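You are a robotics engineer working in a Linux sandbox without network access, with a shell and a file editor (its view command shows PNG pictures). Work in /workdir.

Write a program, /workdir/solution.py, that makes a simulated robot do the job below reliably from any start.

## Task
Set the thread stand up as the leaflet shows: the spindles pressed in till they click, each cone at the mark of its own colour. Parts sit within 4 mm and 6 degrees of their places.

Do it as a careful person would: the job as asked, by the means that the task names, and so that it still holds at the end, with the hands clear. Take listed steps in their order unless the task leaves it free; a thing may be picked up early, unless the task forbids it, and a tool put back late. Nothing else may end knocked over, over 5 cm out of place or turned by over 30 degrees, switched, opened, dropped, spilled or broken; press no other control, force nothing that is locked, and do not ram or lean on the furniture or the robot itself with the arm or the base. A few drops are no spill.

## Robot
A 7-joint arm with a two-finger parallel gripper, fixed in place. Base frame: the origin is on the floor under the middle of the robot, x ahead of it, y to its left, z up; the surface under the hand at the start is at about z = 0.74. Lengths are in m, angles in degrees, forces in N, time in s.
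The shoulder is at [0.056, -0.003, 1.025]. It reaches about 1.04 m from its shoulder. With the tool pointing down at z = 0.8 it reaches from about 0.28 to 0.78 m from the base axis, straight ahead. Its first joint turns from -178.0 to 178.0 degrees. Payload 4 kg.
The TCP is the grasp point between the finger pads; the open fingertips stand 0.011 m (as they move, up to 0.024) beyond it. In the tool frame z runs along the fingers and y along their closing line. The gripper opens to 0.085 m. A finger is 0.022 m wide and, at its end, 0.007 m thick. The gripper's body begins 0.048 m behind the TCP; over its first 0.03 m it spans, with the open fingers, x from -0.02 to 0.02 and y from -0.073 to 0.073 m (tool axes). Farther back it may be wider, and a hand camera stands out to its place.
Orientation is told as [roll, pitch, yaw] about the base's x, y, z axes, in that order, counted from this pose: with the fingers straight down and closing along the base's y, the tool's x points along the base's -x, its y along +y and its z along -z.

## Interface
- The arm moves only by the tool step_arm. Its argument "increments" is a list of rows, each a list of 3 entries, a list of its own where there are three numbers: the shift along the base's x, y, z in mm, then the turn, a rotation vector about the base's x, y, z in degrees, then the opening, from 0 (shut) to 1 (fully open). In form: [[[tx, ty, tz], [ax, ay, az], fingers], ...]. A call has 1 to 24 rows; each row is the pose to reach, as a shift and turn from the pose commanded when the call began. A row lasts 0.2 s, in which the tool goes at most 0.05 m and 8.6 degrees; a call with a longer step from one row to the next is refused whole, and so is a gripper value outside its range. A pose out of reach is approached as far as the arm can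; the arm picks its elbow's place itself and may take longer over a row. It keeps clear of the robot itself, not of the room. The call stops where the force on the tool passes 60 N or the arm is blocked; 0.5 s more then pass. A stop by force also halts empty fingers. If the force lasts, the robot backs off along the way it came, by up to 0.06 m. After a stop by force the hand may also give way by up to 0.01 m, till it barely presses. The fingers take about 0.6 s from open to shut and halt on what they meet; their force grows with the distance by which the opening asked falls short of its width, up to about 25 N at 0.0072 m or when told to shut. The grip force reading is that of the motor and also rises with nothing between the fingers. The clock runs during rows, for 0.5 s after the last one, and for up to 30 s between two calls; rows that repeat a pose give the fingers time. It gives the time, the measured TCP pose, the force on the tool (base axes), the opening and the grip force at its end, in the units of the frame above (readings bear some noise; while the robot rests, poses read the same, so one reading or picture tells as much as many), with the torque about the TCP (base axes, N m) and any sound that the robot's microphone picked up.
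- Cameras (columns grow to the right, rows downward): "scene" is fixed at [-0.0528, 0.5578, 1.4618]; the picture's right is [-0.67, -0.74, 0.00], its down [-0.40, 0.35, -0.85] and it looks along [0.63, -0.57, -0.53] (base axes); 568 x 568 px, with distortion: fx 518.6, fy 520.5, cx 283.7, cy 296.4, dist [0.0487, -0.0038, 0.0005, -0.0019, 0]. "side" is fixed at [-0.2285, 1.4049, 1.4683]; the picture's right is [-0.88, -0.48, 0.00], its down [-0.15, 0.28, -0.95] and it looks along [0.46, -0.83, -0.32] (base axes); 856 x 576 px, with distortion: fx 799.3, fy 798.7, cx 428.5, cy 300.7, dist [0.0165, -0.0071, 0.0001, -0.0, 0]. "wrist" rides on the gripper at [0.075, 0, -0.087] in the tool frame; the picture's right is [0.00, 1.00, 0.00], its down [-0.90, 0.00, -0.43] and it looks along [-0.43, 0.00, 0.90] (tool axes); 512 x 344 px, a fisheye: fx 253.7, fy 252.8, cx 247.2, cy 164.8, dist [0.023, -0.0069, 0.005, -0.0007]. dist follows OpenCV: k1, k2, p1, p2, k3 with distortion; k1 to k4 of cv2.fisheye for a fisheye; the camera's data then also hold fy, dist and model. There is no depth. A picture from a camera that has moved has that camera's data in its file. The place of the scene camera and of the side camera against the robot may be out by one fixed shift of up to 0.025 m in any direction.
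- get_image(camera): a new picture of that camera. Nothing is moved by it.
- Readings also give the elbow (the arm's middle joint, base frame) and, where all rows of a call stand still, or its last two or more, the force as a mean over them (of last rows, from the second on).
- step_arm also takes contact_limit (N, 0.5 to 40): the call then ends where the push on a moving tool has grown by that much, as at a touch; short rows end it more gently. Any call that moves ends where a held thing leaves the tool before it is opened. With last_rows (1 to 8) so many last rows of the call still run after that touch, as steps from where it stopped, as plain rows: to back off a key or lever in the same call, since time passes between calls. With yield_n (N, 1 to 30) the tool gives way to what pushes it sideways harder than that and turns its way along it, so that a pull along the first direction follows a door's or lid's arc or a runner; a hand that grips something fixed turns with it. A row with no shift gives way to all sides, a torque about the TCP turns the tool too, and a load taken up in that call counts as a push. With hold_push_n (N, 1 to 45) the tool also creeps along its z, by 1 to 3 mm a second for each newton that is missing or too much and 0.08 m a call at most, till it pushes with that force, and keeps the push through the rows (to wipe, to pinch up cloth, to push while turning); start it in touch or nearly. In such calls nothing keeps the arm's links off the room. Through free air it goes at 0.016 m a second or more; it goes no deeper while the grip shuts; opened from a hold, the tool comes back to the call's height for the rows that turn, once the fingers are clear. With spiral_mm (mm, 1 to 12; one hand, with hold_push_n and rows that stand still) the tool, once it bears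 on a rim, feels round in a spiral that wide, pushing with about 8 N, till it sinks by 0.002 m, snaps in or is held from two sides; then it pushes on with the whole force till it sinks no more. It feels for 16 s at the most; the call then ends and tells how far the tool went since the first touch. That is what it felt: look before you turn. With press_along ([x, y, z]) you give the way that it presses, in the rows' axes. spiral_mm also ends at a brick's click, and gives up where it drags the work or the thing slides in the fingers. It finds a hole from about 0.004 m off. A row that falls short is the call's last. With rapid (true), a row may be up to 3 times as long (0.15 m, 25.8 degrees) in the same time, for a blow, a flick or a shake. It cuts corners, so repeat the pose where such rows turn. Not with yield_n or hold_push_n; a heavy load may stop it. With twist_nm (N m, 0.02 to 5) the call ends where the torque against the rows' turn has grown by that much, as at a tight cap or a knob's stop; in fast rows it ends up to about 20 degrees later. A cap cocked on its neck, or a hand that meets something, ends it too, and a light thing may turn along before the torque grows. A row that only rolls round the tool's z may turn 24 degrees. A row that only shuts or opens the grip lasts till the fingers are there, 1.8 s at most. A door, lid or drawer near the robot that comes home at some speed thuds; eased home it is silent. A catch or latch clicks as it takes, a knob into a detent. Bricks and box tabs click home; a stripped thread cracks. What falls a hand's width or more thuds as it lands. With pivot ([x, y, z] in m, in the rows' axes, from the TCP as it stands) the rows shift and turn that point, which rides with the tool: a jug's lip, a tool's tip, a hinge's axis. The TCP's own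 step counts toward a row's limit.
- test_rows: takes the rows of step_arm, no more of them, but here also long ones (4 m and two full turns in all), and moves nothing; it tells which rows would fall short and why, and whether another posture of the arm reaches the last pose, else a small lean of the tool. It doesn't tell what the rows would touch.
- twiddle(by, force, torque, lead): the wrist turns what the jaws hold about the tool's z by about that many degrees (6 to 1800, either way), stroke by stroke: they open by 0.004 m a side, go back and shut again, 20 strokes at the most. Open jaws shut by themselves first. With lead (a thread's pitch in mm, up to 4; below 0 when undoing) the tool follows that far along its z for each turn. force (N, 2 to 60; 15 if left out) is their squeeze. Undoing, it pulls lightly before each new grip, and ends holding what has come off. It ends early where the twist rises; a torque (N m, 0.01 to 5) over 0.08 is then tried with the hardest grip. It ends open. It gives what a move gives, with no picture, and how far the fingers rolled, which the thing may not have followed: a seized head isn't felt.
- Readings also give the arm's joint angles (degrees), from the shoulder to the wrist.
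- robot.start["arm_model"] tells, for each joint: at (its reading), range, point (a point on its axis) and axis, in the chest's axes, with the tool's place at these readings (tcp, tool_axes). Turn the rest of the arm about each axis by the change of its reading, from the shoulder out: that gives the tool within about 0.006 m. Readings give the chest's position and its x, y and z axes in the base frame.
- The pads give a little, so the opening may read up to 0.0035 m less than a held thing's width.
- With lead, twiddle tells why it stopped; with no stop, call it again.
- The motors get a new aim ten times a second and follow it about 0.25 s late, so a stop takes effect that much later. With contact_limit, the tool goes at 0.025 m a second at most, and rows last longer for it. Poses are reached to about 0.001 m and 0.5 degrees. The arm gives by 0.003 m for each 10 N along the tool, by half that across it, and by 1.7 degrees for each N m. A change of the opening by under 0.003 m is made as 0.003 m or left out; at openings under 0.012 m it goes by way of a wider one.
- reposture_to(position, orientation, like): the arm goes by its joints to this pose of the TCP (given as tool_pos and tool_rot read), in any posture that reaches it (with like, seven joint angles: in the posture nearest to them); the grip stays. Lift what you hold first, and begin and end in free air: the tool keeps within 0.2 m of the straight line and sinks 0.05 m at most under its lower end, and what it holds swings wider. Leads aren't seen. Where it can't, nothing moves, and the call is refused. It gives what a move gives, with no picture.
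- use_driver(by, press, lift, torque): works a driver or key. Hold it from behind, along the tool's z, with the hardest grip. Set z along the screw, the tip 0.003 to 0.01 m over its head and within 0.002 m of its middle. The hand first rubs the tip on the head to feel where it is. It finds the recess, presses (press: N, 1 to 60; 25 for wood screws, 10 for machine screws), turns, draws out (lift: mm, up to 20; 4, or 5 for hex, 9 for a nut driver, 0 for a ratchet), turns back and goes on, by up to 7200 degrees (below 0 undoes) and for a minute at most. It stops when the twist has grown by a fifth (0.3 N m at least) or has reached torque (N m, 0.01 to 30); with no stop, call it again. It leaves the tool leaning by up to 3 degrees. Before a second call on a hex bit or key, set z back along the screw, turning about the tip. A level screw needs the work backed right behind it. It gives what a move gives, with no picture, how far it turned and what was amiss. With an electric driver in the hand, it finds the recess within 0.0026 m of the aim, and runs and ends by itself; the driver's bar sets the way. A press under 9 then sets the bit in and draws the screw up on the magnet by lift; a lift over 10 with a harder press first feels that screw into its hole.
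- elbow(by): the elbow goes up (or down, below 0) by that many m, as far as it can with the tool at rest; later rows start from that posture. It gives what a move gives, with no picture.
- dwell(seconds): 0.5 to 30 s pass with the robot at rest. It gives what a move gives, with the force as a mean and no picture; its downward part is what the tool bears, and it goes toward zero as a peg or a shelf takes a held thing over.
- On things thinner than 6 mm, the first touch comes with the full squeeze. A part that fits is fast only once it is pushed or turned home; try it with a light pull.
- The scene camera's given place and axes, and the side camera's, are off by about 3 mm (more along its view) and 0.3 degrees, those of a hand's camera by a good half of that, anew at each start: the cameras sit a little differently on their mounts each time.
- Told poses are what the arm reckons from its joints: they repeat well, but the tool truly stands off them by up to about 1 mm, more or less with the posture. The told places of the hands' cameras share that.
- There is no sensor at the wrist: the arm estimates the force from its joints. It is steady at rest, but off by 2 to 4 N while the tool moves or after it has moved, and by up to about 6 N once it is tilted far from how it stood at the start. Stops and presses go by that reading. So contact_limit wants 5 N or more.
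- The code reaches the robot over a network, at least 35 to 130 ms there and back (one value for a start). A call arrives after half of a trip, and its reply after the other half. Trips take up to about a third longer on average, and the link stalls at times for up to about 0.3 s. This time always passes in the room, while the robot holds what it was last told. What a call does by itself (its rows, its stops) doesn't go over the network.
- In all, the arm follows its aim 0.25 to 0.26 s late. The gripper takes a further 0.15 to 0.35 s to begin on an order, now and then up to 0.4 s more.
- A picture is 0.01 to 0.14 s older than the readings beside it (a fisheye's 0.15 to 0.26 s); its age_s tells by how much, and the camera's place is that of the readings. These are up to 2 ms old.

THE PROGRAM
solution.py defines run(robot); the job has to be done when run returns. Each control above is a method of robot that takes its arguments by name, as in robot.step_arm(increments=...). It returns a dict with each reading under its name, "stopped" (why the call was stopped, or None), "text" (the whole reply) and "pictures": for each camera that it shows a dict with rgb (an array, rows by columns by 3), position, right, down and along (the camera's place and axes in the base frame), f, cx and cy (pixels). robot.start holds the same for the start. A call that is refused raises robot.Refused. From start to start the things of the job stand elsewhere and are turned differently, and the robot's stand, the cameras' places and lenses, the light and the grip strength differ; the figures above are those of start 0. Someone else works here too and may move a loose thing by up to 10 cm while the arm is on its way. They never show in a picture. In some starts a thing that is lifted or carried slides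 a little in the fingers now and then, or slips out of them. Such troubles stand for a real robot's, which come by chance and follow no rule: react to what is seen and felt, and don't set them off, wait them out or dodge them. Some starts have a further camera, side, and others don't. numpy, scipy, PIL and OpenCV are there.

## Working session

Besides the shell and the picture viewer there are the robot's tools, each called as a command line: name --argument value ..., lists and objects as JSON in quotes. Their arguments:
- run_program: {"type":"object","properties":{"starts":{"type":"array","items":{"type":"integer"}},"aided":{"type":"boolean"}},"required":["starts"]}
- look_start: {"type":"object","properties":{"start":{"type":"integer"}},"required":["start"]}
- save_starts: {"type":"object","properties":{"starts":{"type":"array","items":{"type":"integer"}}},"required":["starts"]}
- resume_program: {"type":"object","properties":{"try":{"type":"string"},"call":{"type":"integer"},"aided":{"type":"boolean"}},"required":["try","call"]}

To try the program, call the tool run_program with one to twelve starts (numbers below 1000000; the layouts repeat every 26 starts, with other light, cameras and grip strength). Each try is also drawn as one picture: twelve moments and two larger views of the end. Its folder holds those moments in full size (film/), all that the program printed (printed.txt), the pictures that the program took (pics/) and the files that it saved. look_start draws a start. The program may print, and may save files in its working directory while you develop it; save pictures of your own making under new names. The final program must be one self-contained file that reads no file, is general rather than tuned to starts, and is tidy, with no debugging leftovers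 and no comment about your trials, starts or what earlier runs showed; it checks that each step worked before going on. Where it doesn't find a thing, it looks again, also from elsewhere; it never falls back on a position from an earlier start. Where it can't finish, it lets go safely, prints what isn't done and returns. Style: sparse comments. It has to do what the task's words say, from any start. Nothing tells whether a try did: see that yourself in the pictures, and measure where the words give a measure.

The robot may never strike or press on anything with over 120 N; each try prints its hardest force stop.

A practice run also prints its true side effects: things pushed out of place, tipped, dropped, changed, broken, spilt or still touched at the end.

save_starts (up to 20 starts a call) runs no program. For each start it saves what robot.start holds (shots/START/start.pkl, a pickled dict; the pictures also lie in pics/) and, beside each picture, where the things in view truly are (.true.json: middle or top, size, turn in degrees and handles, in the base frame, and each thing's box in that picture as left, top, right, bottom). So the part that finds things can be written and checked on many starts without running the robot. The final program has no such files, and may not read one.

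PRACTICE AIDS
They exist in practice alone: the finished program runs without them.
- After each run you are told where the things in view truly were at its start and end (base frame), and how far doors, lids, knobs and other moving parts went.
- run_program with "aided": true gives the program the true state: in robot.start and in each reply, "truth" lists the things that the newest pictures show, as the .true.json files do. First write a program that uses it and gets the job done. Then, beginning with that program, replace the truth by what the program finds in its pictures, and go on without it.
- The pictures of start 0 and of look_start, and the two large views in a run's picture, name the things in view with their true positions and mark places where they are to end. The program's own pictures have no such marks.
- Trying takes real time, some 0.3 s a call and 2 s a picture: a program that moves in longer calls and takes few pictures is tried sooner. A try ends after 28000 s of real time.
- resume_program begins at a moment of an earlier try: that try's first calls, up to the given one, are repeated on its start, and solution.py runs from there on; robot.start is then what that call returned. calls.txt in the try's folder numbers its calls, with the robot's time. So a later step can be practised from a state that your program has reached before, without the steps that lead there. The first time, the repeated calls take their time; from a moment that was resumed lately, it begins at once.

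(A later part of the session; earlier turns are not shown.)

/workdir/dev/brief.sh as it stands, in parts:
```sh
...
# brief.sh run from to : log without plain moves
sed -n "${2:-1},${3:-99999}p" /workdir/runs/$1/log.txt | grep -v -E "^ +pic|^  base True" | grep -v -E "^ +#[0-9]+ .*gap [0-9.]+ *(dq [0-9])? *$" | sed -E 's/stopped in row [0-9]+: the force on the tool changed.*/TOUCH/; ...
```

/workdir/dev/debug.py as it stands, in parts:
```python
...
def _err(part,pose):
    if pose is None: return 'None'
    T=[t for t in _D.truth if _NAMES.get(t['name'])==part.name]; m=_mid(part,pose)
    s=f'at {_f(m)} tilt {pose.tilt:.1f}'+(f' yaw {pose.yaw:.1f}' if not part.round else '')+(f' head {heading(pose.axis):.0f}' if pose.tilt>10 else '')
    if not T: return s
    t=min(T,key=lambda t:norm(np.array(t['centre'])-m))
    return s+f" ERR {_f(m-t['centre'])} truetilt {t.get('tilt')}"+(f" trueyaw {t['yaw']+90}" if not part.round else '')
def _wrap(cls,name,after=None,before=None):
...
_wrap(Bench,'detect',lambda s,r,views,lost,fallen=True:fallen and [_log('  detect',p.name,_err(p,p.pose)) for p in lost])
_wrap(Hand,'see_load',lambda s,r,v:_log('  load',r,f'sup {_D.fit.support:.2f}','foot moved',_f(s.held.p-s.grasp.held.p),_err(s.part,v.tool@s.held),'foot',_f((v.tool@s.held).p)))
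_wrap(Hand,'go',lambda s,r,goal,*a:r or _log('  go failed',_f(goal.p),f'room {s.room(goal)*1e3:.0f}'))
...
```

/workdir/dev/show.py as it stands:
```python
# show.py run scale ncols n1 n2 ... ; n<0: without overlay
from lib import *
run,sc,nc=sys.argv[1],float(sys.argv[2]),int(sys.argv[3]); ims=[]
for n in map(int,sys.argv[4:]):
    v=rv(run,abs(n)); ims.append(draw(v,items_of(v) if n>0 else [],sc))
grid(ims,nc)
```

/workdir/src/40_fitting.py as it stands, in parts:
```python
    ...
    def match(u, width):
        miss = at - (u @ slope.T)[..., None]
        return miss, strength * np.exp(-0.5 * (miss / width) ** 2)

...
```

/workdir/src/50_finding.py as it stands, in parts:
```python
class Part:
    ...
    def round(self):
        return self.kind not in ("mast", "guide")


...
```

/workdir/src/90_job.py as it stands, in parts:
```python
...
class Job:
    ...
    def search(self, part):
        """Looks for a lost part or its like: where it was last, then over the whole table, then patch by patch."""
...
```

```bash
cd /workdir && for r in 34 40 18 7 10; do echo "#### $r"; grep -v -E "^  base True|^ +#" runs/014_start$r/log.txt | grep -B5 -A9 "SETBACK .*not where" | sed -E 's/^ +/ /; s/truetilt/tt/; s/ len [0-9,]+//' | cut -c1-140 | awk '/^ pic/{printf "[%s]",$2; next} {print}'; done
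```

```text
#### 34
== mount mast ('mast', None) try 2 t 634.7 call 424
 plan mast lean 20 h 0.23 at 670.9,-150.0,884.5 tilt 0.1 yaw 0.3 ERR -0.1,-0.0,-0.5 tt 1 trueyaw 0.0
[v145][v146] track mast proof 0.15 by 0.30,0.09 at 674.1,-150.1,882.6 tilt 0.3 yaw 0.2 ERR 3.1,-0.1,-2.4 tt 1 trueyaw 0.0 LOST
!! SETBACK the mast is not where it was seen call 430
== search mast call 431
[v147] go failed 670.9,-150.0,1080.0 room 50
[v148][v149] detect mast at 672.6,-149.7,889.2 tilt 0.6 yaw 1.7 ERR 1.6,0.3,4.2 tt 1 trueyaw 0.0
== mount mast ('mast', None) try 3 t 654.6 call 438
 done Seat(kind='mast', slot=None) True clicked False
== inspect call 438
#### 40
== mount holder ('holder', 0) try 1 t 468.6 call 254
 plan holder lean 15 h 0.028 at 505.2,62.8,763.6 tilt 0.1 ERR 1.2,-0.2,1.6 tt 0
[v085][v086] track holder proof 0.20 by 0.85,0.00 at 505.6,64.2,761.9 tilt 0.3 ERR -10.4,-53.8,-0.1 tt 0 
!! SETBACK the holder is not where it was seen call 259
== search holder call 260
[v087][v088][v089] detect holder at 518.7,119.0,761.1 tilt 0.1 ERR 2.7,1.0,-0.9 tt 0
== mount holder ('holder', 0) try 1 t 482.8 call 267
 plan holder lean 15 h 0.028 at 644.4,339.1,768.5 tilt 0.1 ERR 1.4,0.1,0.5 tt 0
[v090][v091]--
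== mount guide ('guide', None) try 1 t 726.7 call 441
 plan guide lean 15 h 0.015 at 596.0,-352.1,758.8 tilt 0.4 yaw 8.3 ERR 0.0,-1.1,0.8 tt 0 trueyaw 8.0
[v146][v147] track guide proof 0.19 by 0.08,0.49 at 595.3,-351.2,759.5 tilt 0.1 yaw 8.3 ERR -0.7,-0.2,1.5 tt 0 trueyaw 8.0 LOST
!! SETBACK the guide is not where it was seen call 446
== search guide call 447
[v148][v149][v150] detect guide at 596.2,-351.1,759.9 tilt 0.5 yaw 8.3 ERR 0.2,-0.1,1.9 tt 0 trueyaw 8.0
== mount guide ('guide', None) try 2 t 743.1 call 454
 plan guide lean 15 h 0.015 at 596.2,-351.1,759.9 tilt 0.5 yaw 8.3 ERR 0.2,-0.1,1.9 tt 0 trueyaw 8.0
[v151][v152]#### 18
== mount mast ('mast', None) try 2 t 788.5 call 503
 plan mast lean 20 h 0.23 at 668.8,-151.2,886.0 tilt 0.1 yaw -0.2 ERR -2.2,-1.2,1.0 tt 1 trueyaw 0.0
[v174][v175] track mast proof 0.14 by 0.28,0.09 at 670.7,-151.3,886.5 tilt 0.7 yaw -2.0 ERR -0.3,-1.3,1.5 tt 1 trueyaw 0.0 LOST
!! SETBACK the mast is not where it was seen call 509
== search mast call 510
[v176] go failed 668.8,-151.2,1080.0 room 50
[v177][v178] detect mast at 672.0,-151.0,888.3 tilt 0.7 yaw 1.2 ERR 1.0,-1.0,3.3 tt 1 trueyaw 0.0
== mount mast ('mast', None) try 3 t 807.7 call 517
 done Seat(kind='mast', slot=None) True clicked False
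== inspect call 517
#### 7
== mount mast ('mast', None) try 2 t 681.7 call 459
 plan mast lean 25 h 0.23 at 670.0,-100.1,886.2 tilt 0.1 yaw 1.4 ERR -1.0,-0.1,1.2 tt 1 trueyaw 0.0
[v156][v157] track mast proof 0.16 by 0.26,0.12 at 671.7,-100.0,886.2 tilt 0.7 yaw -0.8 ERR 0.7,-0.0,1.2 tt 1 trueyaw 0.0 LOST
!! SETBACK the mast is not where it was seen call 465
== search mast call 466
[v158][v159][v160] detect mast at 672.1,-100.3,887.9 tilt 0.7 yaw -2.8 ERR 1.1,-0.3,2.9 tt 1 trueyaw 0.0
== mount mast ('mast', None) try 3 t 704.8 call 473
 done Seat(kind='mast', slot=None) True clicked False
== inspect call 473
[v161]#### 10
== mount holder ('holder', 0) try 1 t 391.1 call 227
 plan holder lean 15 h 0.028 at 475.1,-38.6,762.5 tilt 0.1 ERR 0.1,-0.6,0.5 tt 0
[v075][v076] track holder proof 0.21 by 0.89,0.00 at 475.3,-38.5,762.7 tilt 0.2 ERR 13.3,-81.5,0.7 tt 0 
!! SETBACK the holder is not where it was seen call 232
== search holder call 233
[v077][v078][v079] detect holder at 461.2,42.9,762.9 tilt 0.0 ERR -0.8,-0.1,0.9 tt 0
== mount holder ('holder', 0) try 1 t 410.5 call 240
 plan holder lean 15 h 0.028 at 675.7,269.0,769.8 tilt 0.2 ERR -0.3,-1.0,1.8 tt 0
[v080][v081]
```

```bash
cd /workdir && python3 - <<'E'
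import glob,re,collections
C=collections.Counter()
for f in sorted(glob.glob('runs/0*/log.txt')):
    if f<'runs/009': continue
    L=[l for l in open(f) if re.match(r' +#\d',l) or l.startswith('  load')]
    gap=lambda l: float(re.search(r'gap ([\d.]+)',l).group(1)) if 'gap' in l else None
    for i,l in enumerate(L[:-4]):
        if gap(l) and 53<gap(l)<56.5 and gap(L[i-1]) and gap(L[i-1])>62:
            nxt=L[i+1:i+5]; load=next((x for x in L[i+1:i+8] if x.startswith('  load')),'  load ?').split()[1]
            st='left' in nxt[0]
            if st or load!='True': print(f[5:-8],l.split()[0],gap(l),[(gap(x),'L'*('left' in x)) for x in nxt if gap(x)],load)
            else: C[round(gap(nxt[0]),0)]+=1
print(sorted(C.items()))
E
grep -h "left the tool" runs/014_start7/calls.txt | head -3; sed -n 175,179p runs/014_start7/calls.txt | cut -c1-400
```

```text
009_start0 #172 54.8 [(46.9, 'L'), (46.9, ''), (46.9, '')] True
009_start1 #111 54.9 [(47.7, 'L'), (47.1, ''), (47.1, '')] True
009_start14 #167 54.3 [(46.3, ''), (46.3, ''), (66.3, '')] False
010_start8 #43 54.4 [(46.8, 'L'), (46.8, ''), (46.8, '')] True
010_start8 #166 55.3 [(47.5, 'L'), (46.4, ''), (66.4, '')] False
010_start8 #195 54.4 [(46.8, ''), (46.4, ''), (66.4, '')] False
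011_start8 #99 54.7 [(46.8, 'L'), (46.4, ''), (46.4, '')] True
011_start8 #174 54.7 [(47.2, 'L'), (47.2, ''), (47.2, '')] True
011_start8 #206 54.7 [(47.2, 'L'), (46.8, ''), (46.8, '')] True
011_start8 #240 54.7 [(40.3, ''), (42.8, 'L'), (46.8, '')] False
014_start10 #204 54.7 [(47.3, 'L'), (46.8, ''), (46.8, '')] True
014_start34 #168 55.2 [(47.2, 'L'), (47.2, ''), (47.2, '')] True
014_start40 #196 54.9 [(47.9, 'L'), (47.3, ''), (47.3, '')] True
014_start40 #230 54.9 [(47.6, 'L'), (47.6, ''), (47.6, '')] True
014_start7 #121 54.7 [(46.7, 'L'), (46.7, ''), (46.7, '')] True
014_start7 #155 54.7 [(45.2, 'L'), (47.9, ''), (66.0, '')] False
014_start7 #176 54.7 [(54.4, 'L'), (46.7, 'L'), (46.7, '')] False
[(40.0, 1), (45.0, 2), (46.0, 11), (47.0, 29), (48.0, 4)]
175 305.4 s get_image
176 306.9 s step_arm
177 309.0 s step_arm
178 310.4 s step_arm
179 311.3 s step_arm
```

```bash
cd /workdir && for r in 17 18; do echo "#### $r"; grep -v -E "^  base True|^ +#" runs/014_start$r/log.txt | sed -n '/== mount .* cone/,/== mount mast/p' | grep -v -E "^  load True|sink from" | sed -E 's/^ +/ /; s/truetilt/tt/; s/ len [0-9,]+//; s/foot moved/fm/; s/foot [-0-9.,]+$//' | cut -c1-140 | awk '/^ pic/{printf "[%s]",$2; next} {print}' | grep -v -E "done Seat|track (teal|yellow)"; done
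```

```text
#### 17
== mount pink cone ('cone', 1) try 1 t 517.7 call 331
!! SETBACK the pink cone cannot be gripped where it is call 332
== search pink cone call 333
[v110] go failed 745.1,154.2,950.0 room 50
[v111][v112] detect pink cone at 745.1,154.4,767.5 tilt 94.3 head 67 ERR 0.1,1.4,-1.5 tt 96
== mount teal cone ('cone', 2) try 1 t 528.9 call 340
 plan teal cone lean 15 h 0.07 at 687.4,175.1,799.3 tilt 0.4 ERR 0.4,2.1,-0.7 tt 0
[v116][v117][v118] sink True short 0.0
== mount yellow cone ('cone', 0) try 1 t 559.2 call 363
 plan yellow cone lean 15 h 0.07 at 732.5,281.8,799.5 tilt 0.1 ERR 0.5,1.8,-0.5 tt 0
[v124][v125][v126] sink True short -0.6
== mount pink cone ('cone', 1) try 2 t 588.1 call 385
 plan pink cone lean 85 h 0.07 at 745.1,154.4,767.5 tilt 94.3 head 67 ERR 0.1,1.4,-1.5 tt 96
[v129][v130] track pink cone proof 0.61 by 0.61,0.61 at 744.6,155.0,767.6 tilt 95.0 head 67 ERR -0.4,2.0,-1.4 tt 96 
[v131] track pink cone proof 0.56 by 0.56,0.55,0.56 at 744.3,154.9,767.9 tilt 95.1 head 67 ERR -0.7,1.9,-1.1 tt 96 
[v132]== park call 396
== mount pink cone ('cone', 1) try 3 t 621.2 call 403
 plan pink cone lean 45 h 0.07 at 474.4,-99.7,761.5 tilt 95.9 head 77 ERR 0.4,0.3,-41.5 tt 96
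[v134][v135] track pink cone proof 0.40 by 0.37,0.45 at 482.3,-101.5,763.3 tilt 94.6 head 79 ERR -0.7,1.5,0.3 tt 96 
 plan pink cone lean 45 h 0.07 at 482.3,-101.5,763.6 tilt 94.6 head 79 ERR -0.7,1.5,0.6 tt 96
[v136][v137] track pink cone proof 0.40 by 0.38,0.44 at 482.4,-101.6,763.5 tilt 94.8 head 79 ERR -0.6,1.4,0.5 tt 96 
[v138] track pink cone proof 0.45 by 0.38,0.44,0.51 at 482.5,-101.8,763.1 tilt 95.0 head 79 ERR -0.5,1.2,0.1 tt 96 
[v139][v140] load False sup 0.47 fm 2.6,0.8,-2.1 at 492.4,-101.1,938.9 tilt 97.2 head 79 ERR -15.6,2.9,175.9 tt 96 
!! SETBACK the pink cone slipped from the fingers call 424
== search pink cone call 425
[v141][v142][v143] detect pink cone at 508.5,-103.7,762.9 tilt 95.0 head 81 ERR 0.5,0.3,-0.1 tt 96
== mount pink cone ('cone', 1) try 4 t 655.2 call 432
 plan pink cone lean 45 h 0.07 at 508.5,-103.7,762.9 tilt 95.0 head 81 ERR 0.5,0.3,-0.1 tt 96
[v144][v145] track pink cone proof 0.38 by 0.36,0.43 at 507.6,-103.4,763.2 tilt 94.9 head 80 ERR -0.4,0.6,0.2 tt 96 
[v146] track pink cone proof 0.44 by 0.37,0.43,0.50 at 507.6,-103.4,762.6 tilt 95.0 head 80 ERR -0.4,0.6,-0.4 tt 96 
[v147][v148] load False sup 0.02 fm 0.0,0.0,0.0 at 507.5,-103.9,823.3 tilt 95.1 head 80 ERR -10.5,-5.9,60.3 tt 96 
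!! SETBACK the pink cone slipped from the fingers call 447
== search pink cone call 448
[v149][v150][v151] detect pink cone at 518.3,-96.8,762.6 tilt 94.4 head 80 ERR 0.3,1.2,-0.4 tt 96
== mount pink cone ('cone', 1) try 5 t 688.3 call 455
 plan pink cone lean 65 h 0.07 at 518.3,-96.8,762.6 tilt 94.4 head 80 ERR 0.3,1.2,-0.4 tt 96
[v152][v153] track pink cone proof 0.42 by 0.42,0.42 at 517.5,-97.4,763.1 tilt 93.5 head 80 ERR -0.5,0.6,0.1 tt 96 
[v154] track pink cone proof 0.40 by 0.41,0.41,0.36 at 517.4,-97.5,763.0 tilt 93.8 head 80 ERR -0.6,0.5,-0.0 tt 96 
[v155][v156][v157] sink True short -1.0
[v158][v159] track pink cone proof 0.55 by 0.56,0.55 at 614.6,-100.2,820.3 tilt 0.6 ERR -0.4,0.8,0.3 tt 0 
== mount mast ('mast', None) try 1 t 738.5 call 484
#### 18
== mount pink cone ('cone', 1) try 1 t 570.6 call 352
!! SETBACK the pink cone cannot be gripped where it is call 353
== search pink cone call 354
[v126] go failed 741.0,98.3,950.0 room 50
[v127][v128] detect pink cone at 741.4,99.3,768.0 tilt 94.3 head 60 ERR 0.4,-0.7,-1.0 tt 96
== mount teal cone ('cone', 2) try 1 t 581.3 call 361
 plan teal cone lean 15 h 0.07 at 716.6,150.5,800.2 tilt 0.4 ERR -0.4,-1.5,0.2 tt 0
[v132][v133][v134] sink True short -0.3
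== mount yellow cone ('cone', 0) try 1 t 610.8 call 384
 plan yellow cone lean 15 h 0.07 at 733.2,228.4,799.5 tilt 0.3 ERR 0.2,-1.6,-0.5 tt 0
[v140][v141][v142] sink True short -0.6
== mount pink cone ('cone', 1) try 2 t 638.5 call 406
 plan pink cone lean 65 h 0.07 at 741.4,99.3,768.0 tilt 94.3 head 60 ERR 0.4,-0.7,-1.0 tt 96
[v145][v146] track pink cone proof 0.44 by 0.45,0.43 at 741.1,99.2,769.3 tilt 92.8 head 61 ERR 0.1,-0.8,0.3 tt 96 
[v147] track pink cone proof 0.42 by 0.45,0.41,0.41 at 741.0,99.1,769.1 tilt 93.4 head 61 ERR -0.0,-0.9,0.1 tt 96 
[v148][v149][v150] sink True short -0.8
[v151][v152] track pink cone proof 0.47 by 0.46,0.49 at 612.7,-151.4,820.1 tilt 0.4 ERR -0.3,-0.4,0.1 tt 0 
== mount mast ('mast', None) try 1 t 679.2 call 434
```

```bash
cd /workdir && grep -E "^ +#(39[0-9]|40[0-2]|41[5-9]|42[0-4]|44[0-7]|46[3-9]|47[0-4]) " runs/014_start17/log.txt | sed -E 's/^ +//; s/; the commanded.*//' | cut -c1-120; cd dev; python3 show.py 014_start17 1.2 3 131 132 138 139 146 147
```

```text
#391 t599 step 750.3,171.5,837.3 r -10,10,66 F -2,-2,1 gap 66.3    
#392 t603 step 750.1,171.2,773.4 r -10,10,66 F -0,-2,0 gap 66.3 {'contact_limit': 8}   
#394 t605 step 750.1,171.4,773.7 r -10,10,66 F -0,-2,-0 gap 44.0    
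#395 t607 step 750.5,171.3,837.7 r -10,10,66 F -1,-1,-0 gap 44.0    
#397 t610 repo 646.1,141.0,843.3 r -11,11,64 F -0,-2,-0 gap 44.0    dq 2
#398 t612 repo 467.4,101.2,837.9 r -10,10,66 F -0,-2,-1 gap 44.0    dq 4
#399 t615 repo 479.4,-81.8,807.8 r -0,11,76 F -1,-1,0 gap 44.0    dq 0
#401 t618 step 479.4,-82.4,767.4 r -0,11,76 F -1,-2,2 gap 44.0 {'contact_limit': 6}  stopped in row 3: the force on the 
#402 t620 step 479.4,-82.4,767.4 r -0,11,76 F -1,-2,2 gap 66.7    
#415 t633 step 486.9,-80.5,826.3 r -0,50,79 F -1,-2,-1 gap 66.7    
#416 t636 step 486.5,-80.7,766.1 r 0,50,79 F 0,-2,-1 gap 66.7 {'contact_limit': 8}   
#418 t638 step 486.7,-80.8,766.5 r -0,50,79 F -0,-3,-0 gap 45.6    
#419 t640 step 486.4,-80.5,826.2 r -0,50,79 F 1,-3,-2 gap 45.6    
#421 t642 repo 498.5,-79.1,945.1 r -2,50,78 F 0,-1,3 gap 28.5  {'heard': 'thud'} the held thing left the tool
#422 t642 step 497.2,-79.9,940.7 r -1,50,79 F -0,-3,-1 gap 0.0    
#424 t644 step 497.4,-79.7,940.2 r -1,50,79 F -0,-2,-1 gap 66.0    
#441 t672 step 511.0,-82.0,766.5 r -0,50,80 F 0,-2,-2 gap 45.6    
#442 t673 step 511.2,-82.6,826.5 r -0,50,80 F -0,-3,-2 gap 45.6    
#444 t674 repo 511.2,-82.5,826.4 r -0,50,80 F -0,-3,-2 gap 0.0   the held thing left the tool
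#445 t676 step 511.2,-82.5,826.4 r -0,50,80 F -0,-3,-2 gap 0.0    
#447 t677 step 511.2,-82.6,826.4 r -0,50,80 F -0,-3,-2 gap 66.0    
#463 t708 step 514.5,-71.0,827.4 r -34,26,66 F -1,-2,-0 gap 66.0    
#465 t709 step 513.8,-71.6,830.0 r -34,25,66 F -0,-2,-1 gap 66.0    
#466 t712 step 513.2,-71.7,777.5 r -34,25,66 F -1,-1,-0 gap 66.0 {'contact_limit': 8}   
#468 t714 step 513.3,-71.4,777.7 r -33,25,66 F -0,-2,-1 gap 42.5    
#469 t716 step 513.5,-71.4,829.7 r -33,25,66 F -0,-1,-3 gap 42.5    
#471 t719 repo 513.8,-71.5,1020.0 r -34,25,66 F 0,-2,-2 gap 42.5    dq 3
#472 t722 repo 585.2,-86.1,960.5 r -35,-20,51 F -3,-1,-2 gap 42.5    dq 2
#473 t726 repo 596.1,-102.7,1019.8 r 1,-65,10 F -2,-2,-3 gap 42.5    dq 1
#474 t727 step 596.6,-102.8,942.7 r 0,-65,10 F -3,-2,-1 gap 42.5    
```

View /workdir/v/a.png

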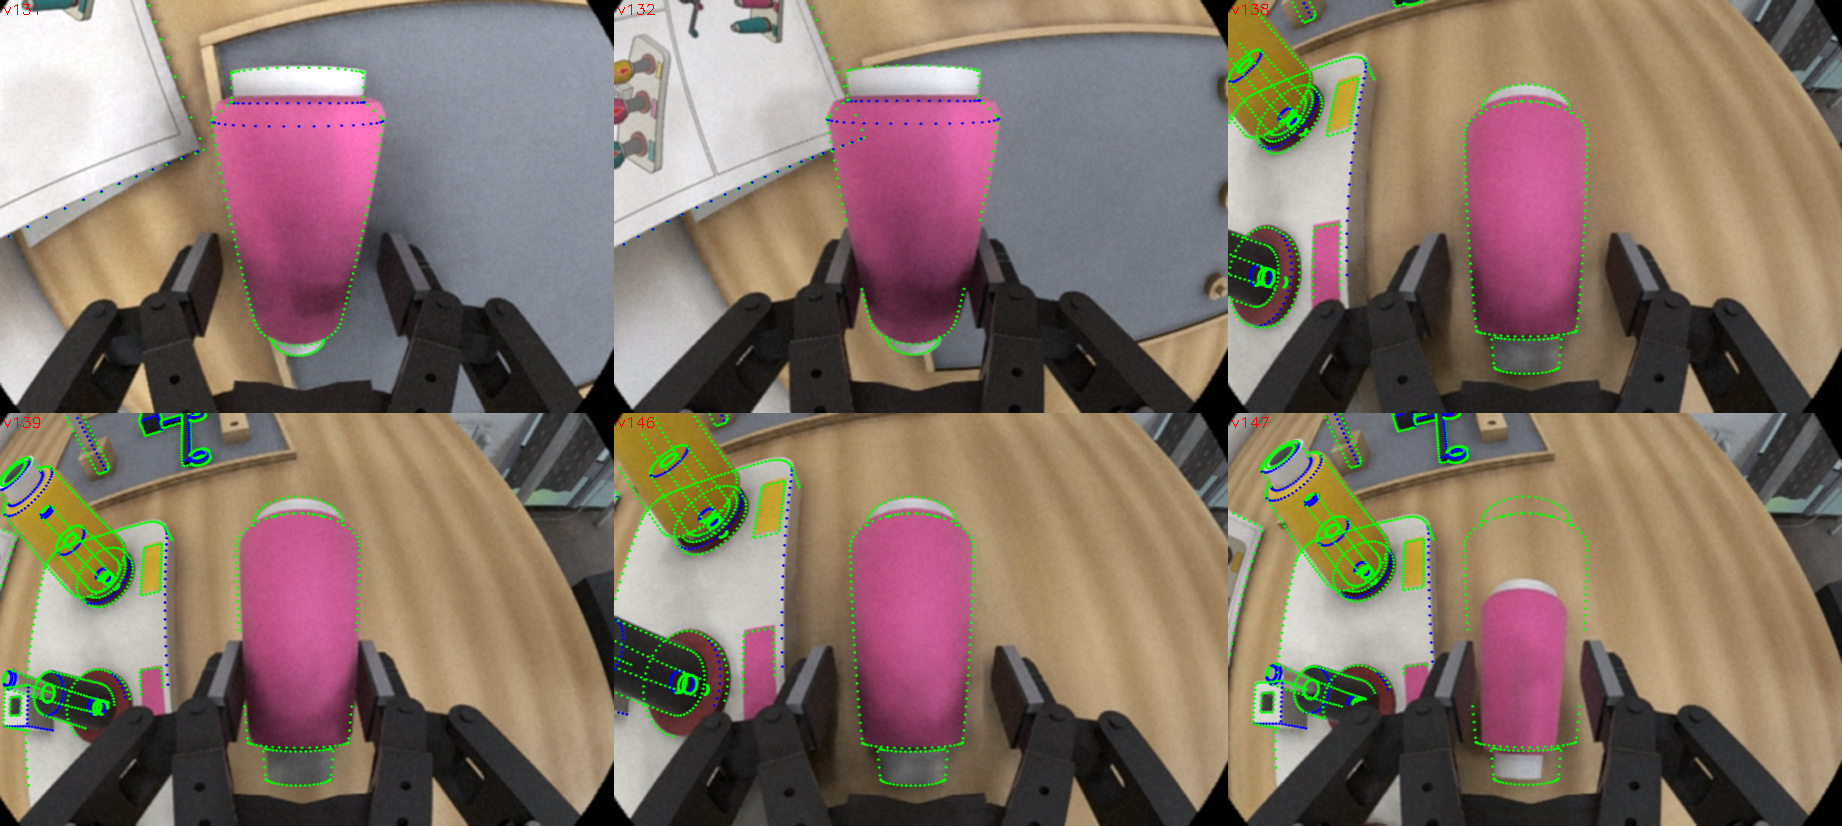

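```bash
cd /workdir && for f in runs/014_*/log.txt; do awk -v f=$f '/== mount/{m=$3" "$4" "$5} /^  load/{l=$0} /sink from/{s=$0} /spiral_mm/{sub(/.*ERR/,"ERR",l); t=$0; sub(/.*gap/,"gap",t); sub(/\{.hold[^}]*\}/,"",t); print substr(f,10,8),m,l,s,substr(t,1,70)}' $f; done | cut -c1-210; for f in runs/014_*/log.txt; do grep -E "hold_push_n.: [0-9]+\}" $f | sed -E "s/.*hold_push_n.: ([0-9]+)\} ?(.*)/\1 \2/" | tr '\n' ';'; echo; done; cd dev;  python3 show.py 014_start40 1.4 2 146 147
```

```text
start10/ spindle ('spindle', 1) ERR -0.4,-0.5,0.5 truetilt 1 foot 613.5,-99.4,766.5  sink from entry 613.6,-99.7,760.7 gap 8.9  {'the tool went since the first touch': [-0.0004, -0.0005, -0
start10/ spindle ('spindle', 0) ERR -0.9,0.1,-0.2 truetilt 0 foot 612.9,-200.0,766.8  sink from entry 613.5,-200.3,761.3 gap 8.9  {'the tool went since the first touch': [-0.0007, 0.0003, -0.
start12/ spindle ('spindle', 0) ERR -0.2,0.3,0.5 truetilt 0 foot 614.7,-199.6,766.5  sink from entry 614.8,-200.0,760.4 gap 8.8  {'the tool went since the first touch': [-0.0012, 0.0, -0.000
start12/ mast ('mast', None) ERR -3.1,0.4,-0.9 truetilt 2 trueyaw 0.0 foot 670.8,-99.9,796.1  sink from entry 674.3,-99.4,787.1 gap 12.0  {'the tool went since the first touch': [-0.0008, -0.0006, -
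start17/ mast ('mast', None) ERR -0.1,1.9,7.5 truetilt 0 trueyaw 0.0 foot 672.9,-97.8,799.5  sink from entry 674.9,-98.3,786.8 gap 12.1  {'the tool went since the first touch': [-0.0011, -0.0008, -
start17/ mast ('mast', None) ERR 1.8,1.1,-2.8 truetilt 0 trueyaw 0.0 foot 675.6,-98.8,790.2  sink from entry 675.0,-98.5,787.0 gap 12.1  {'the tool went since the first touch': [-0.0008, -0.0007, -
start18/ mast ('mast', None) ERR -3.4,-0.3,-3.1 truetilt 2 trueyaw -1.0 foot 672.2,-151.3,790.9  sink from entry 673.8,-150.6,787.3 gap 12.0  {'the tool went since the first touch': [0.0004, -0.0005, -0
start32/ spindle ('spindle', 0) ERR -0.5,0.3,0.6 truetilt 0 foot 613.6,-199.6,766.6  sink from entry 614.0,-200.2,760.2 gap 8.8  {'the tool went since the first touch': [0.0005, -0.0002, -0.
start40/ spindle ('spindle', 1) ERR -0.4,-0.1,1.4 truetilt 0 foot 614.5,0.8,766.4  sink from entry 614.7,0.7,760.7 gap 8.7  {'the tool went since the first touch': [-0.0011, 0.0012, -0.
20 {'heard': 'snap'}  ;
20 {'heard': 'snap'}  ;20 {'heard': 'snap'}  ;
20 {'heard': 'snap'}  ;20 {'heard': 'snap'}  ;
20 {'heard': 'snap'}  ;
20 {'heard': 'snap'}  ;
20 {'heard': 'snap'}  ;20 {'heard': 'snap'}  ;
20 {'heard': 'snap'}  ;
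20 {'heard': 'snap'}  ;
```

View /workdir/v/a.png

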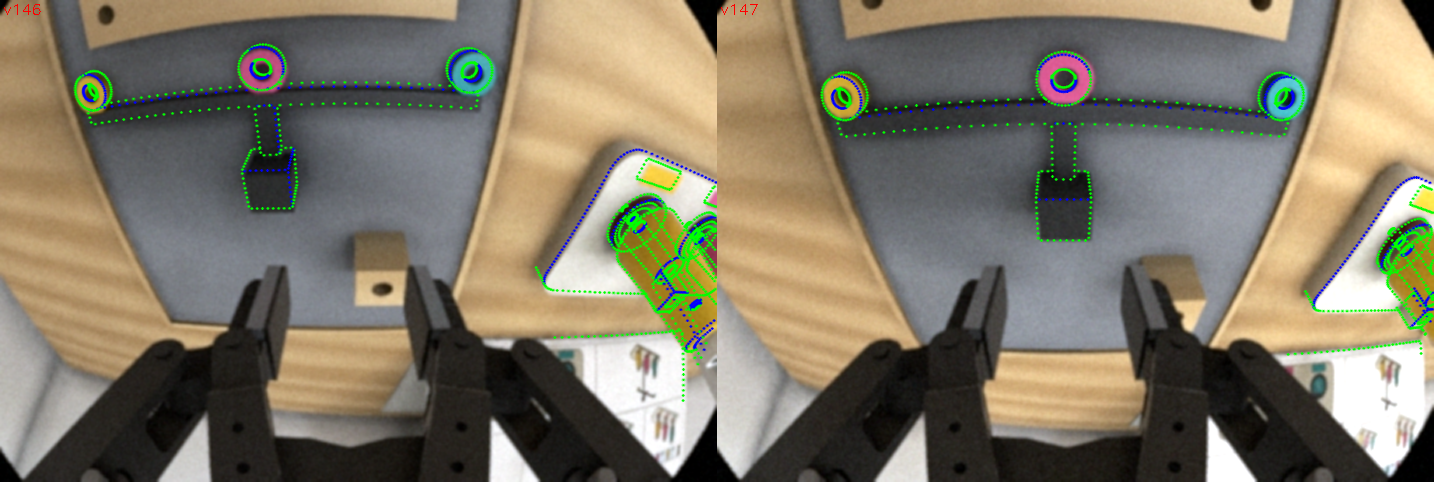

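```bash
cd /workdir && for r in 12 17 18; do echo "### $r"; sed -n '/== mount mast (.mast., None) try 1/,/done Seat(kind=.mast/p' runs/014_start$r/log.txt | sed -n '/load/,$p' | grep -v -E "^  base True" | sed -E 's/stopped in row [0-9]+: the force on the tool changed.*/TOUCH/; s/\{.contact_limit.: ([0-9]+)\}/cl\1/; s/^ +/ /; s/truetilt/tt/; s/foot moved/fm/; s/ len [0-9,]+//; s/\{.hold_push[^}]*\}/SP/; s/the tool went since the first touch//; s/yaw [-0-9.]+ //g' | grep -v " repo " | cut -c1-150 | awk '/^ pic/{printf "[%s]",$2; next} {print}'; done
```

```text
### 12
 load True sup 0.63 fm 0.1,-0.4,-0.6 at 681.2,-346.4,928.6 tilt 0.5 ERR 1.2,-0.4,-0.4 tt 0 truefoot 680.1,-346.5,803.6
[v125] load True sup 0.70 fm 7.5,-0.5,-0.3 at 670.5,-99.3,933.9 tilt 1.6 ERR -2.5,-0.3,-4.1 tt 0 truefoot 667.0,-98.9,808.9
 #391 t622 step 673.7,-98.7,1027.1 r -0,-26,0 F -2,-1,1 gap 12.0    
[v126] load True sup 0.71 fm 8.7,-0.1,-4.4 at 672.9,-99.6,921.1 tilt 1.0 ERR -3.1,0.4,-0.9 tt 2 truefoot 670.8,-99.9,796.1
 #393 t623 step 673.3,-98.5,1022.0 r -0,-27,-0 F -0,-0,2 gap 12.0    
 sink from entry 674.3,-99.4,787.1
 #394 t624 step 673.3,-99.0,1017.1 r -0,-27,-0 F 0,-0,2 gap 12.0 cl6  TOUCH
 #395 t626 step 673.8,-99.0,1017.1 r -0,-27,-0 F -0,0,1 gap 12.0 cl6  TOUCH
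 #396 t643 step 673.2,-99.7,1016.5 r 0,-28,-1 F 2,1,10 gap 12.0 SP {'': [-0.0008, -0.0006, -0.0006]}  
 #397 t644 step 672.8,-99.6,1015.9 r 0,-28,-0 F -0,0,1 gap 12.0 cl6  TOUCH
 #398 t646 step 671.8,-100.1,989.4 r 0,-28,-0 F -0,0,2 gap 12.0 cl6   
 sink True short -1.7
 #399 t647 step 671.9,-100.0,989.4 r -0,-27,-0 F 0,1,1 gap 35.6    
 #400 t649 step 672.0,-99.4,1047.3 r -0,-27,0 F 0,0,1 gap 35.6    
[v127][v128] track mast proof 0.49 by 0.58,0.46 at 677.0,-99.8,882.0 tilt 0.5 ERR 3.0,0.2,-3.0 tt 0 true
 done Seat(kind='mast', slot=None) True clicked False
### 17
 load True sup 0.67 fm 1.0,0.4,-0.2 at 660.7,-368.7,928.1 tilt 0.2 ERR 1.7,1.3,0.1 tt 0 truefoot 660.7,-369.1,803.1
[v164] load True sup 0.72 fm 0.9,0.5,-0.4 at 674.9,-98.9,937.2 tilt 0.2 ERR 0.9,1.1,0.2 tt 0 truefoot 675.4,-98.7,812.2
 #499 t761 step 674.0,-99.3,1023.9 r 0,-25,0 F -1,-1,1 gap 12.1    
[v165] load True sup 0.66 fm 0.1,0.8,-8.0 at 673.9,-98.1,924.5 tilt 0.5 ERR -0.1,1.9,7.5 tt 0 truefoot 672.9,-97.8,799.5
 #501 t762 step 674.0,-99.4,1014.8 r -0,-26,0 F -2,-1,0 gap 12.1    
 sink from entry 674.9,-98.3,786.8
 #502 t764 step 674.7,-99.1,991.4 r -0,-26,0 F -1,-0,2 gap 12.1 cl6  TOUCH
 #503 t765 step 675.1,-99.1,991.4 r -0,-26,0 F -0,-1,2 gap 12.1 cl6  TOUCH
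 #504 t783 step 674.2,-100.0,990.6 r 0,-27,-0 F -0,0,8 gap 12.1 SP {'': [-0.0011, -0.0008, -0.0006]}  
 #505 t784 step 674.4,-99.7,990.5 r 0,-26,-0 F -1,-1,1 gap 12.1 cl6  TOUCH
 #506 t785 step 675.1,-99.6,990.7 r 0,-27,-0 F -0,-1,-0 gap 12.1 cl6  TOUCH
 sink False short 6.5
 #507 t786 step 674.5,-99.7,1035.8 r 0,-26,-0 F -1,-1,-0 gap 12.1    
 #508 t788 step 674.2,-99.0,1036.0 r 0,-26,-0 F -1,-1,-1 gap 12.1    
[v166] load True sup 0.75 fm 5.6,0.8,-3.9 at 673.4,-98.1,930.5 tilt 0.9 ERR 0.4,1.9,0.5 tt 1 truefoot 671.5,-98.2,805.6
 #510 t789 step 673.4,-99.9,1023.0 r 0,-27,-0 F -1,-1,1 gap 12.1    
[v167] load True sup 0.70 fm 5.1,1.2,-1.1 at 674.8,-98.9,915.2 tilt 0.4 ERR 1.8,1.1,-2.8 tt 0 truefoot 675.6,-98.8,790.2
 #512 t790 step 673.8,-99.8,1022.8 r 0,-26,-0 F -1,-1,0 gap 12.1    
 sink from entry 675.0,-98.5,787.0
 #513 t792 step 674.5,-100.0,1017.3 r 0,-26,-0 F 0,-1,0 gap 12.1 cl6  TOUCH
 #514 t793 step 673.9,-98.6,1017.3 r -0,-26,0 F -1,-1,-1 gap 12.1 cl6  TOUCH
 #515 t810 step 673.2,-99.5,1016.7 r 0,-27,-0 F 0,0,7 gap 12.1 SP {'': [-0.0008, -0.0007, -0.0006]}  
 #516 t811 step 672.8,-99.5,1016.7 r 0,-27,0 F -2,-0,1 gap 12.1 cl6  TOUCH
 #517 t812 step 672.0,-101.0,1016.7 r -0,-26,0 F -2,-0,1 gap 12.1 cl6  TOUCH
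 sink False short 23.9
 #518 t813 step 671.3,-100.5,1044.6 r -0,-26,0 F -2,-0,-2 gap 12.1    
 #519 t814 step 674.1,-98.6,1044.6 r -0,-26,0 F 0,-2,-1 gap 12.1    
[v168] load True sup 0.74 fm 13.3,0.8,-9.2 at 669.8,-98.2,940.3 tilt 2.8 ERR 0.8,1.8,0.3 tt 3 truefoot 663.7,-98.5,815.5
 #521 t816 step 672.7,-98.9,1022.4 r 0,-29,0 F -0,-1,-0 gap 12.1    
[v169] load True sup 0.73 fm 12.5,0.7,-8.7 at 673.8,-98.0,918.0 tilt 0.2 ERR -0.2,1.0,-0.0 tt 1 truefoot 674.0,-97.8,793.0
 #523 t817 step 673.2,-99.0,1020.4 r 0,-29,0 F 0,-1,-0 gap 12.1    
 sink from entry 674.7,-98.6,787.0
 #524 t819 step 673.7,-99.1,989.6 r 0,-29,0 F -0,-1,4 gap 12.1 cl6   
 sink True short 0.2
 #525 t821 step 673.2,-99.2,986.8 r 0,-29,0 F -1,-2,0 gap 36.0    
 #526 t822 step 673.2,-98.3,1049.9 r 0,-29,0 F -1,-2,-2 gap 36.0    
[v170][v171] track mast proof 0.53 by 0.66,0.48 at 674.6,-98.4,884.9 tilt 0.1 ERR 0.6,1.6,-0.1 tt 0 true
 done Seat(kind='mast', slot=None) True clicked False
### 18
 load True sup 0.65 fm 0.7,-0.3,-2.8 at 666.6,-416.1,928.2 tilt 0.4 ERR 0.6,-1.1,0.2 tt 0 truefoot 665.8,-416.6,803.2
[v157] load True sup 0.70 fm 7.9,0.4,-6.4 at 669.4,-151.5,937.9 tilt 2.2 ERR -2.6,-0.5,-0.1 tt 0 truefoot 664.7,-151.9,813.0
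 #449 t702 step 671.9,-150.8,1023.5 r -0,-27,0 F -0,-0,-1 gap 12.0    
[v158] load True sup 0.73 fm 9.6,-0.1,-4.2 at 672.6,-151.3,915.9 tilt 0.2 ERR -3.4,-0.3,-3.1 tt 2 truefoot 672.2,-151.3,790.9
 #451 t703 step 673.0,-149.9,1023.9 r -0,-27,0 F 0,0,-2 gap 12.0    
 sink from entry 673.8,-150.6,787.3
 #452 t704 step 673.1,-150.0,1016.4 r -0,-27,0 F -0,0,-2 gap 12.0 cl6  TOUCH
 #453 t705 step 672.8,-150.0,1016.4 r -0,-27,0 F -0,-1,-0 gap 12.0 cl6  TOUCH
 #454 t722 step 673.7,-150.6,1015.6 r 0,-28,-1 F 0,1,6 gap 12.0 SP {'': [0.0004, -0.0005, -0.0008]}  
 #455 t724 step 673.8,-149.9,1015.4 r -0,-28,-0 F -1,-1,0 gap 12.0 cl6  TOUCH
 #456 t725 step 673.2,-150.3,1014.9 r 0,-28,-0 F 1,-1,-3 gap 12.0 cl6  TOUCH
 sink False short 22.0
 #457 t726 step 672.5,-149.8,1045.8 r 0,-28,-0 F -0,-1,-3 gap 12.0    
 #458 t727 step 672.3,-150.1,1044.9 r -0,-27,0 F -0,-1,-3 gap 12.0    
[v159] load True sup 0.73 fm 8.1,-0.4,-8.6 at 672.4,-151.2,941.9 tilt 0.4 ERR 0.4,-1.2,-0.1 tt 0 truefoot 671.9,-152.0,816.9
 #460 t729 step 672.7,-150.6,1021.8 r -0,-27,0 F -1,1,1 gap 12.0    
[v160] load True sup 0.66 fm 10.3,-0.6,-6.8 at 672.5,-151.7,916.2 tilt 0.7 ERR -0.5,-0.7,-1.8 tt 0 truefoot 671.3,-152.6,791.2
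 #462 t730 step 672.7,-150.4,1022.8 r 0,-28,0 F 0,0,-1 gap 12.0    
 sink from entry 673.8,-150.8,787.4
 #463 t732 step 672.5,-150.9,989.4 r 0,-28,0 F 2,-2,-1 gap 12.0 cl6   
 sink True short -1.6
 #464 t734 step 672.5,-150.9,989.5 r 0,-28,0 F 2,-2,-0 gap 36.0    
 #465 t735 step 672.6,-150.7,1047.7 r 0,-28,0 F -1,-0,-0 gap 36.0    
[v161] #467 t736 step 672.9,-110.5,1073.2 r 0,-28,0 F -1,-0,-2 gap 36.0    
[v162] track mast proof 0.53 by 0.68,0.48 at 673.7,-151.0,885.9 tilt 0.3 ERR -0.3,-1.0,0.9 tt 0 true
 done Seat(kind='mast', slot=None) True clicked False
```

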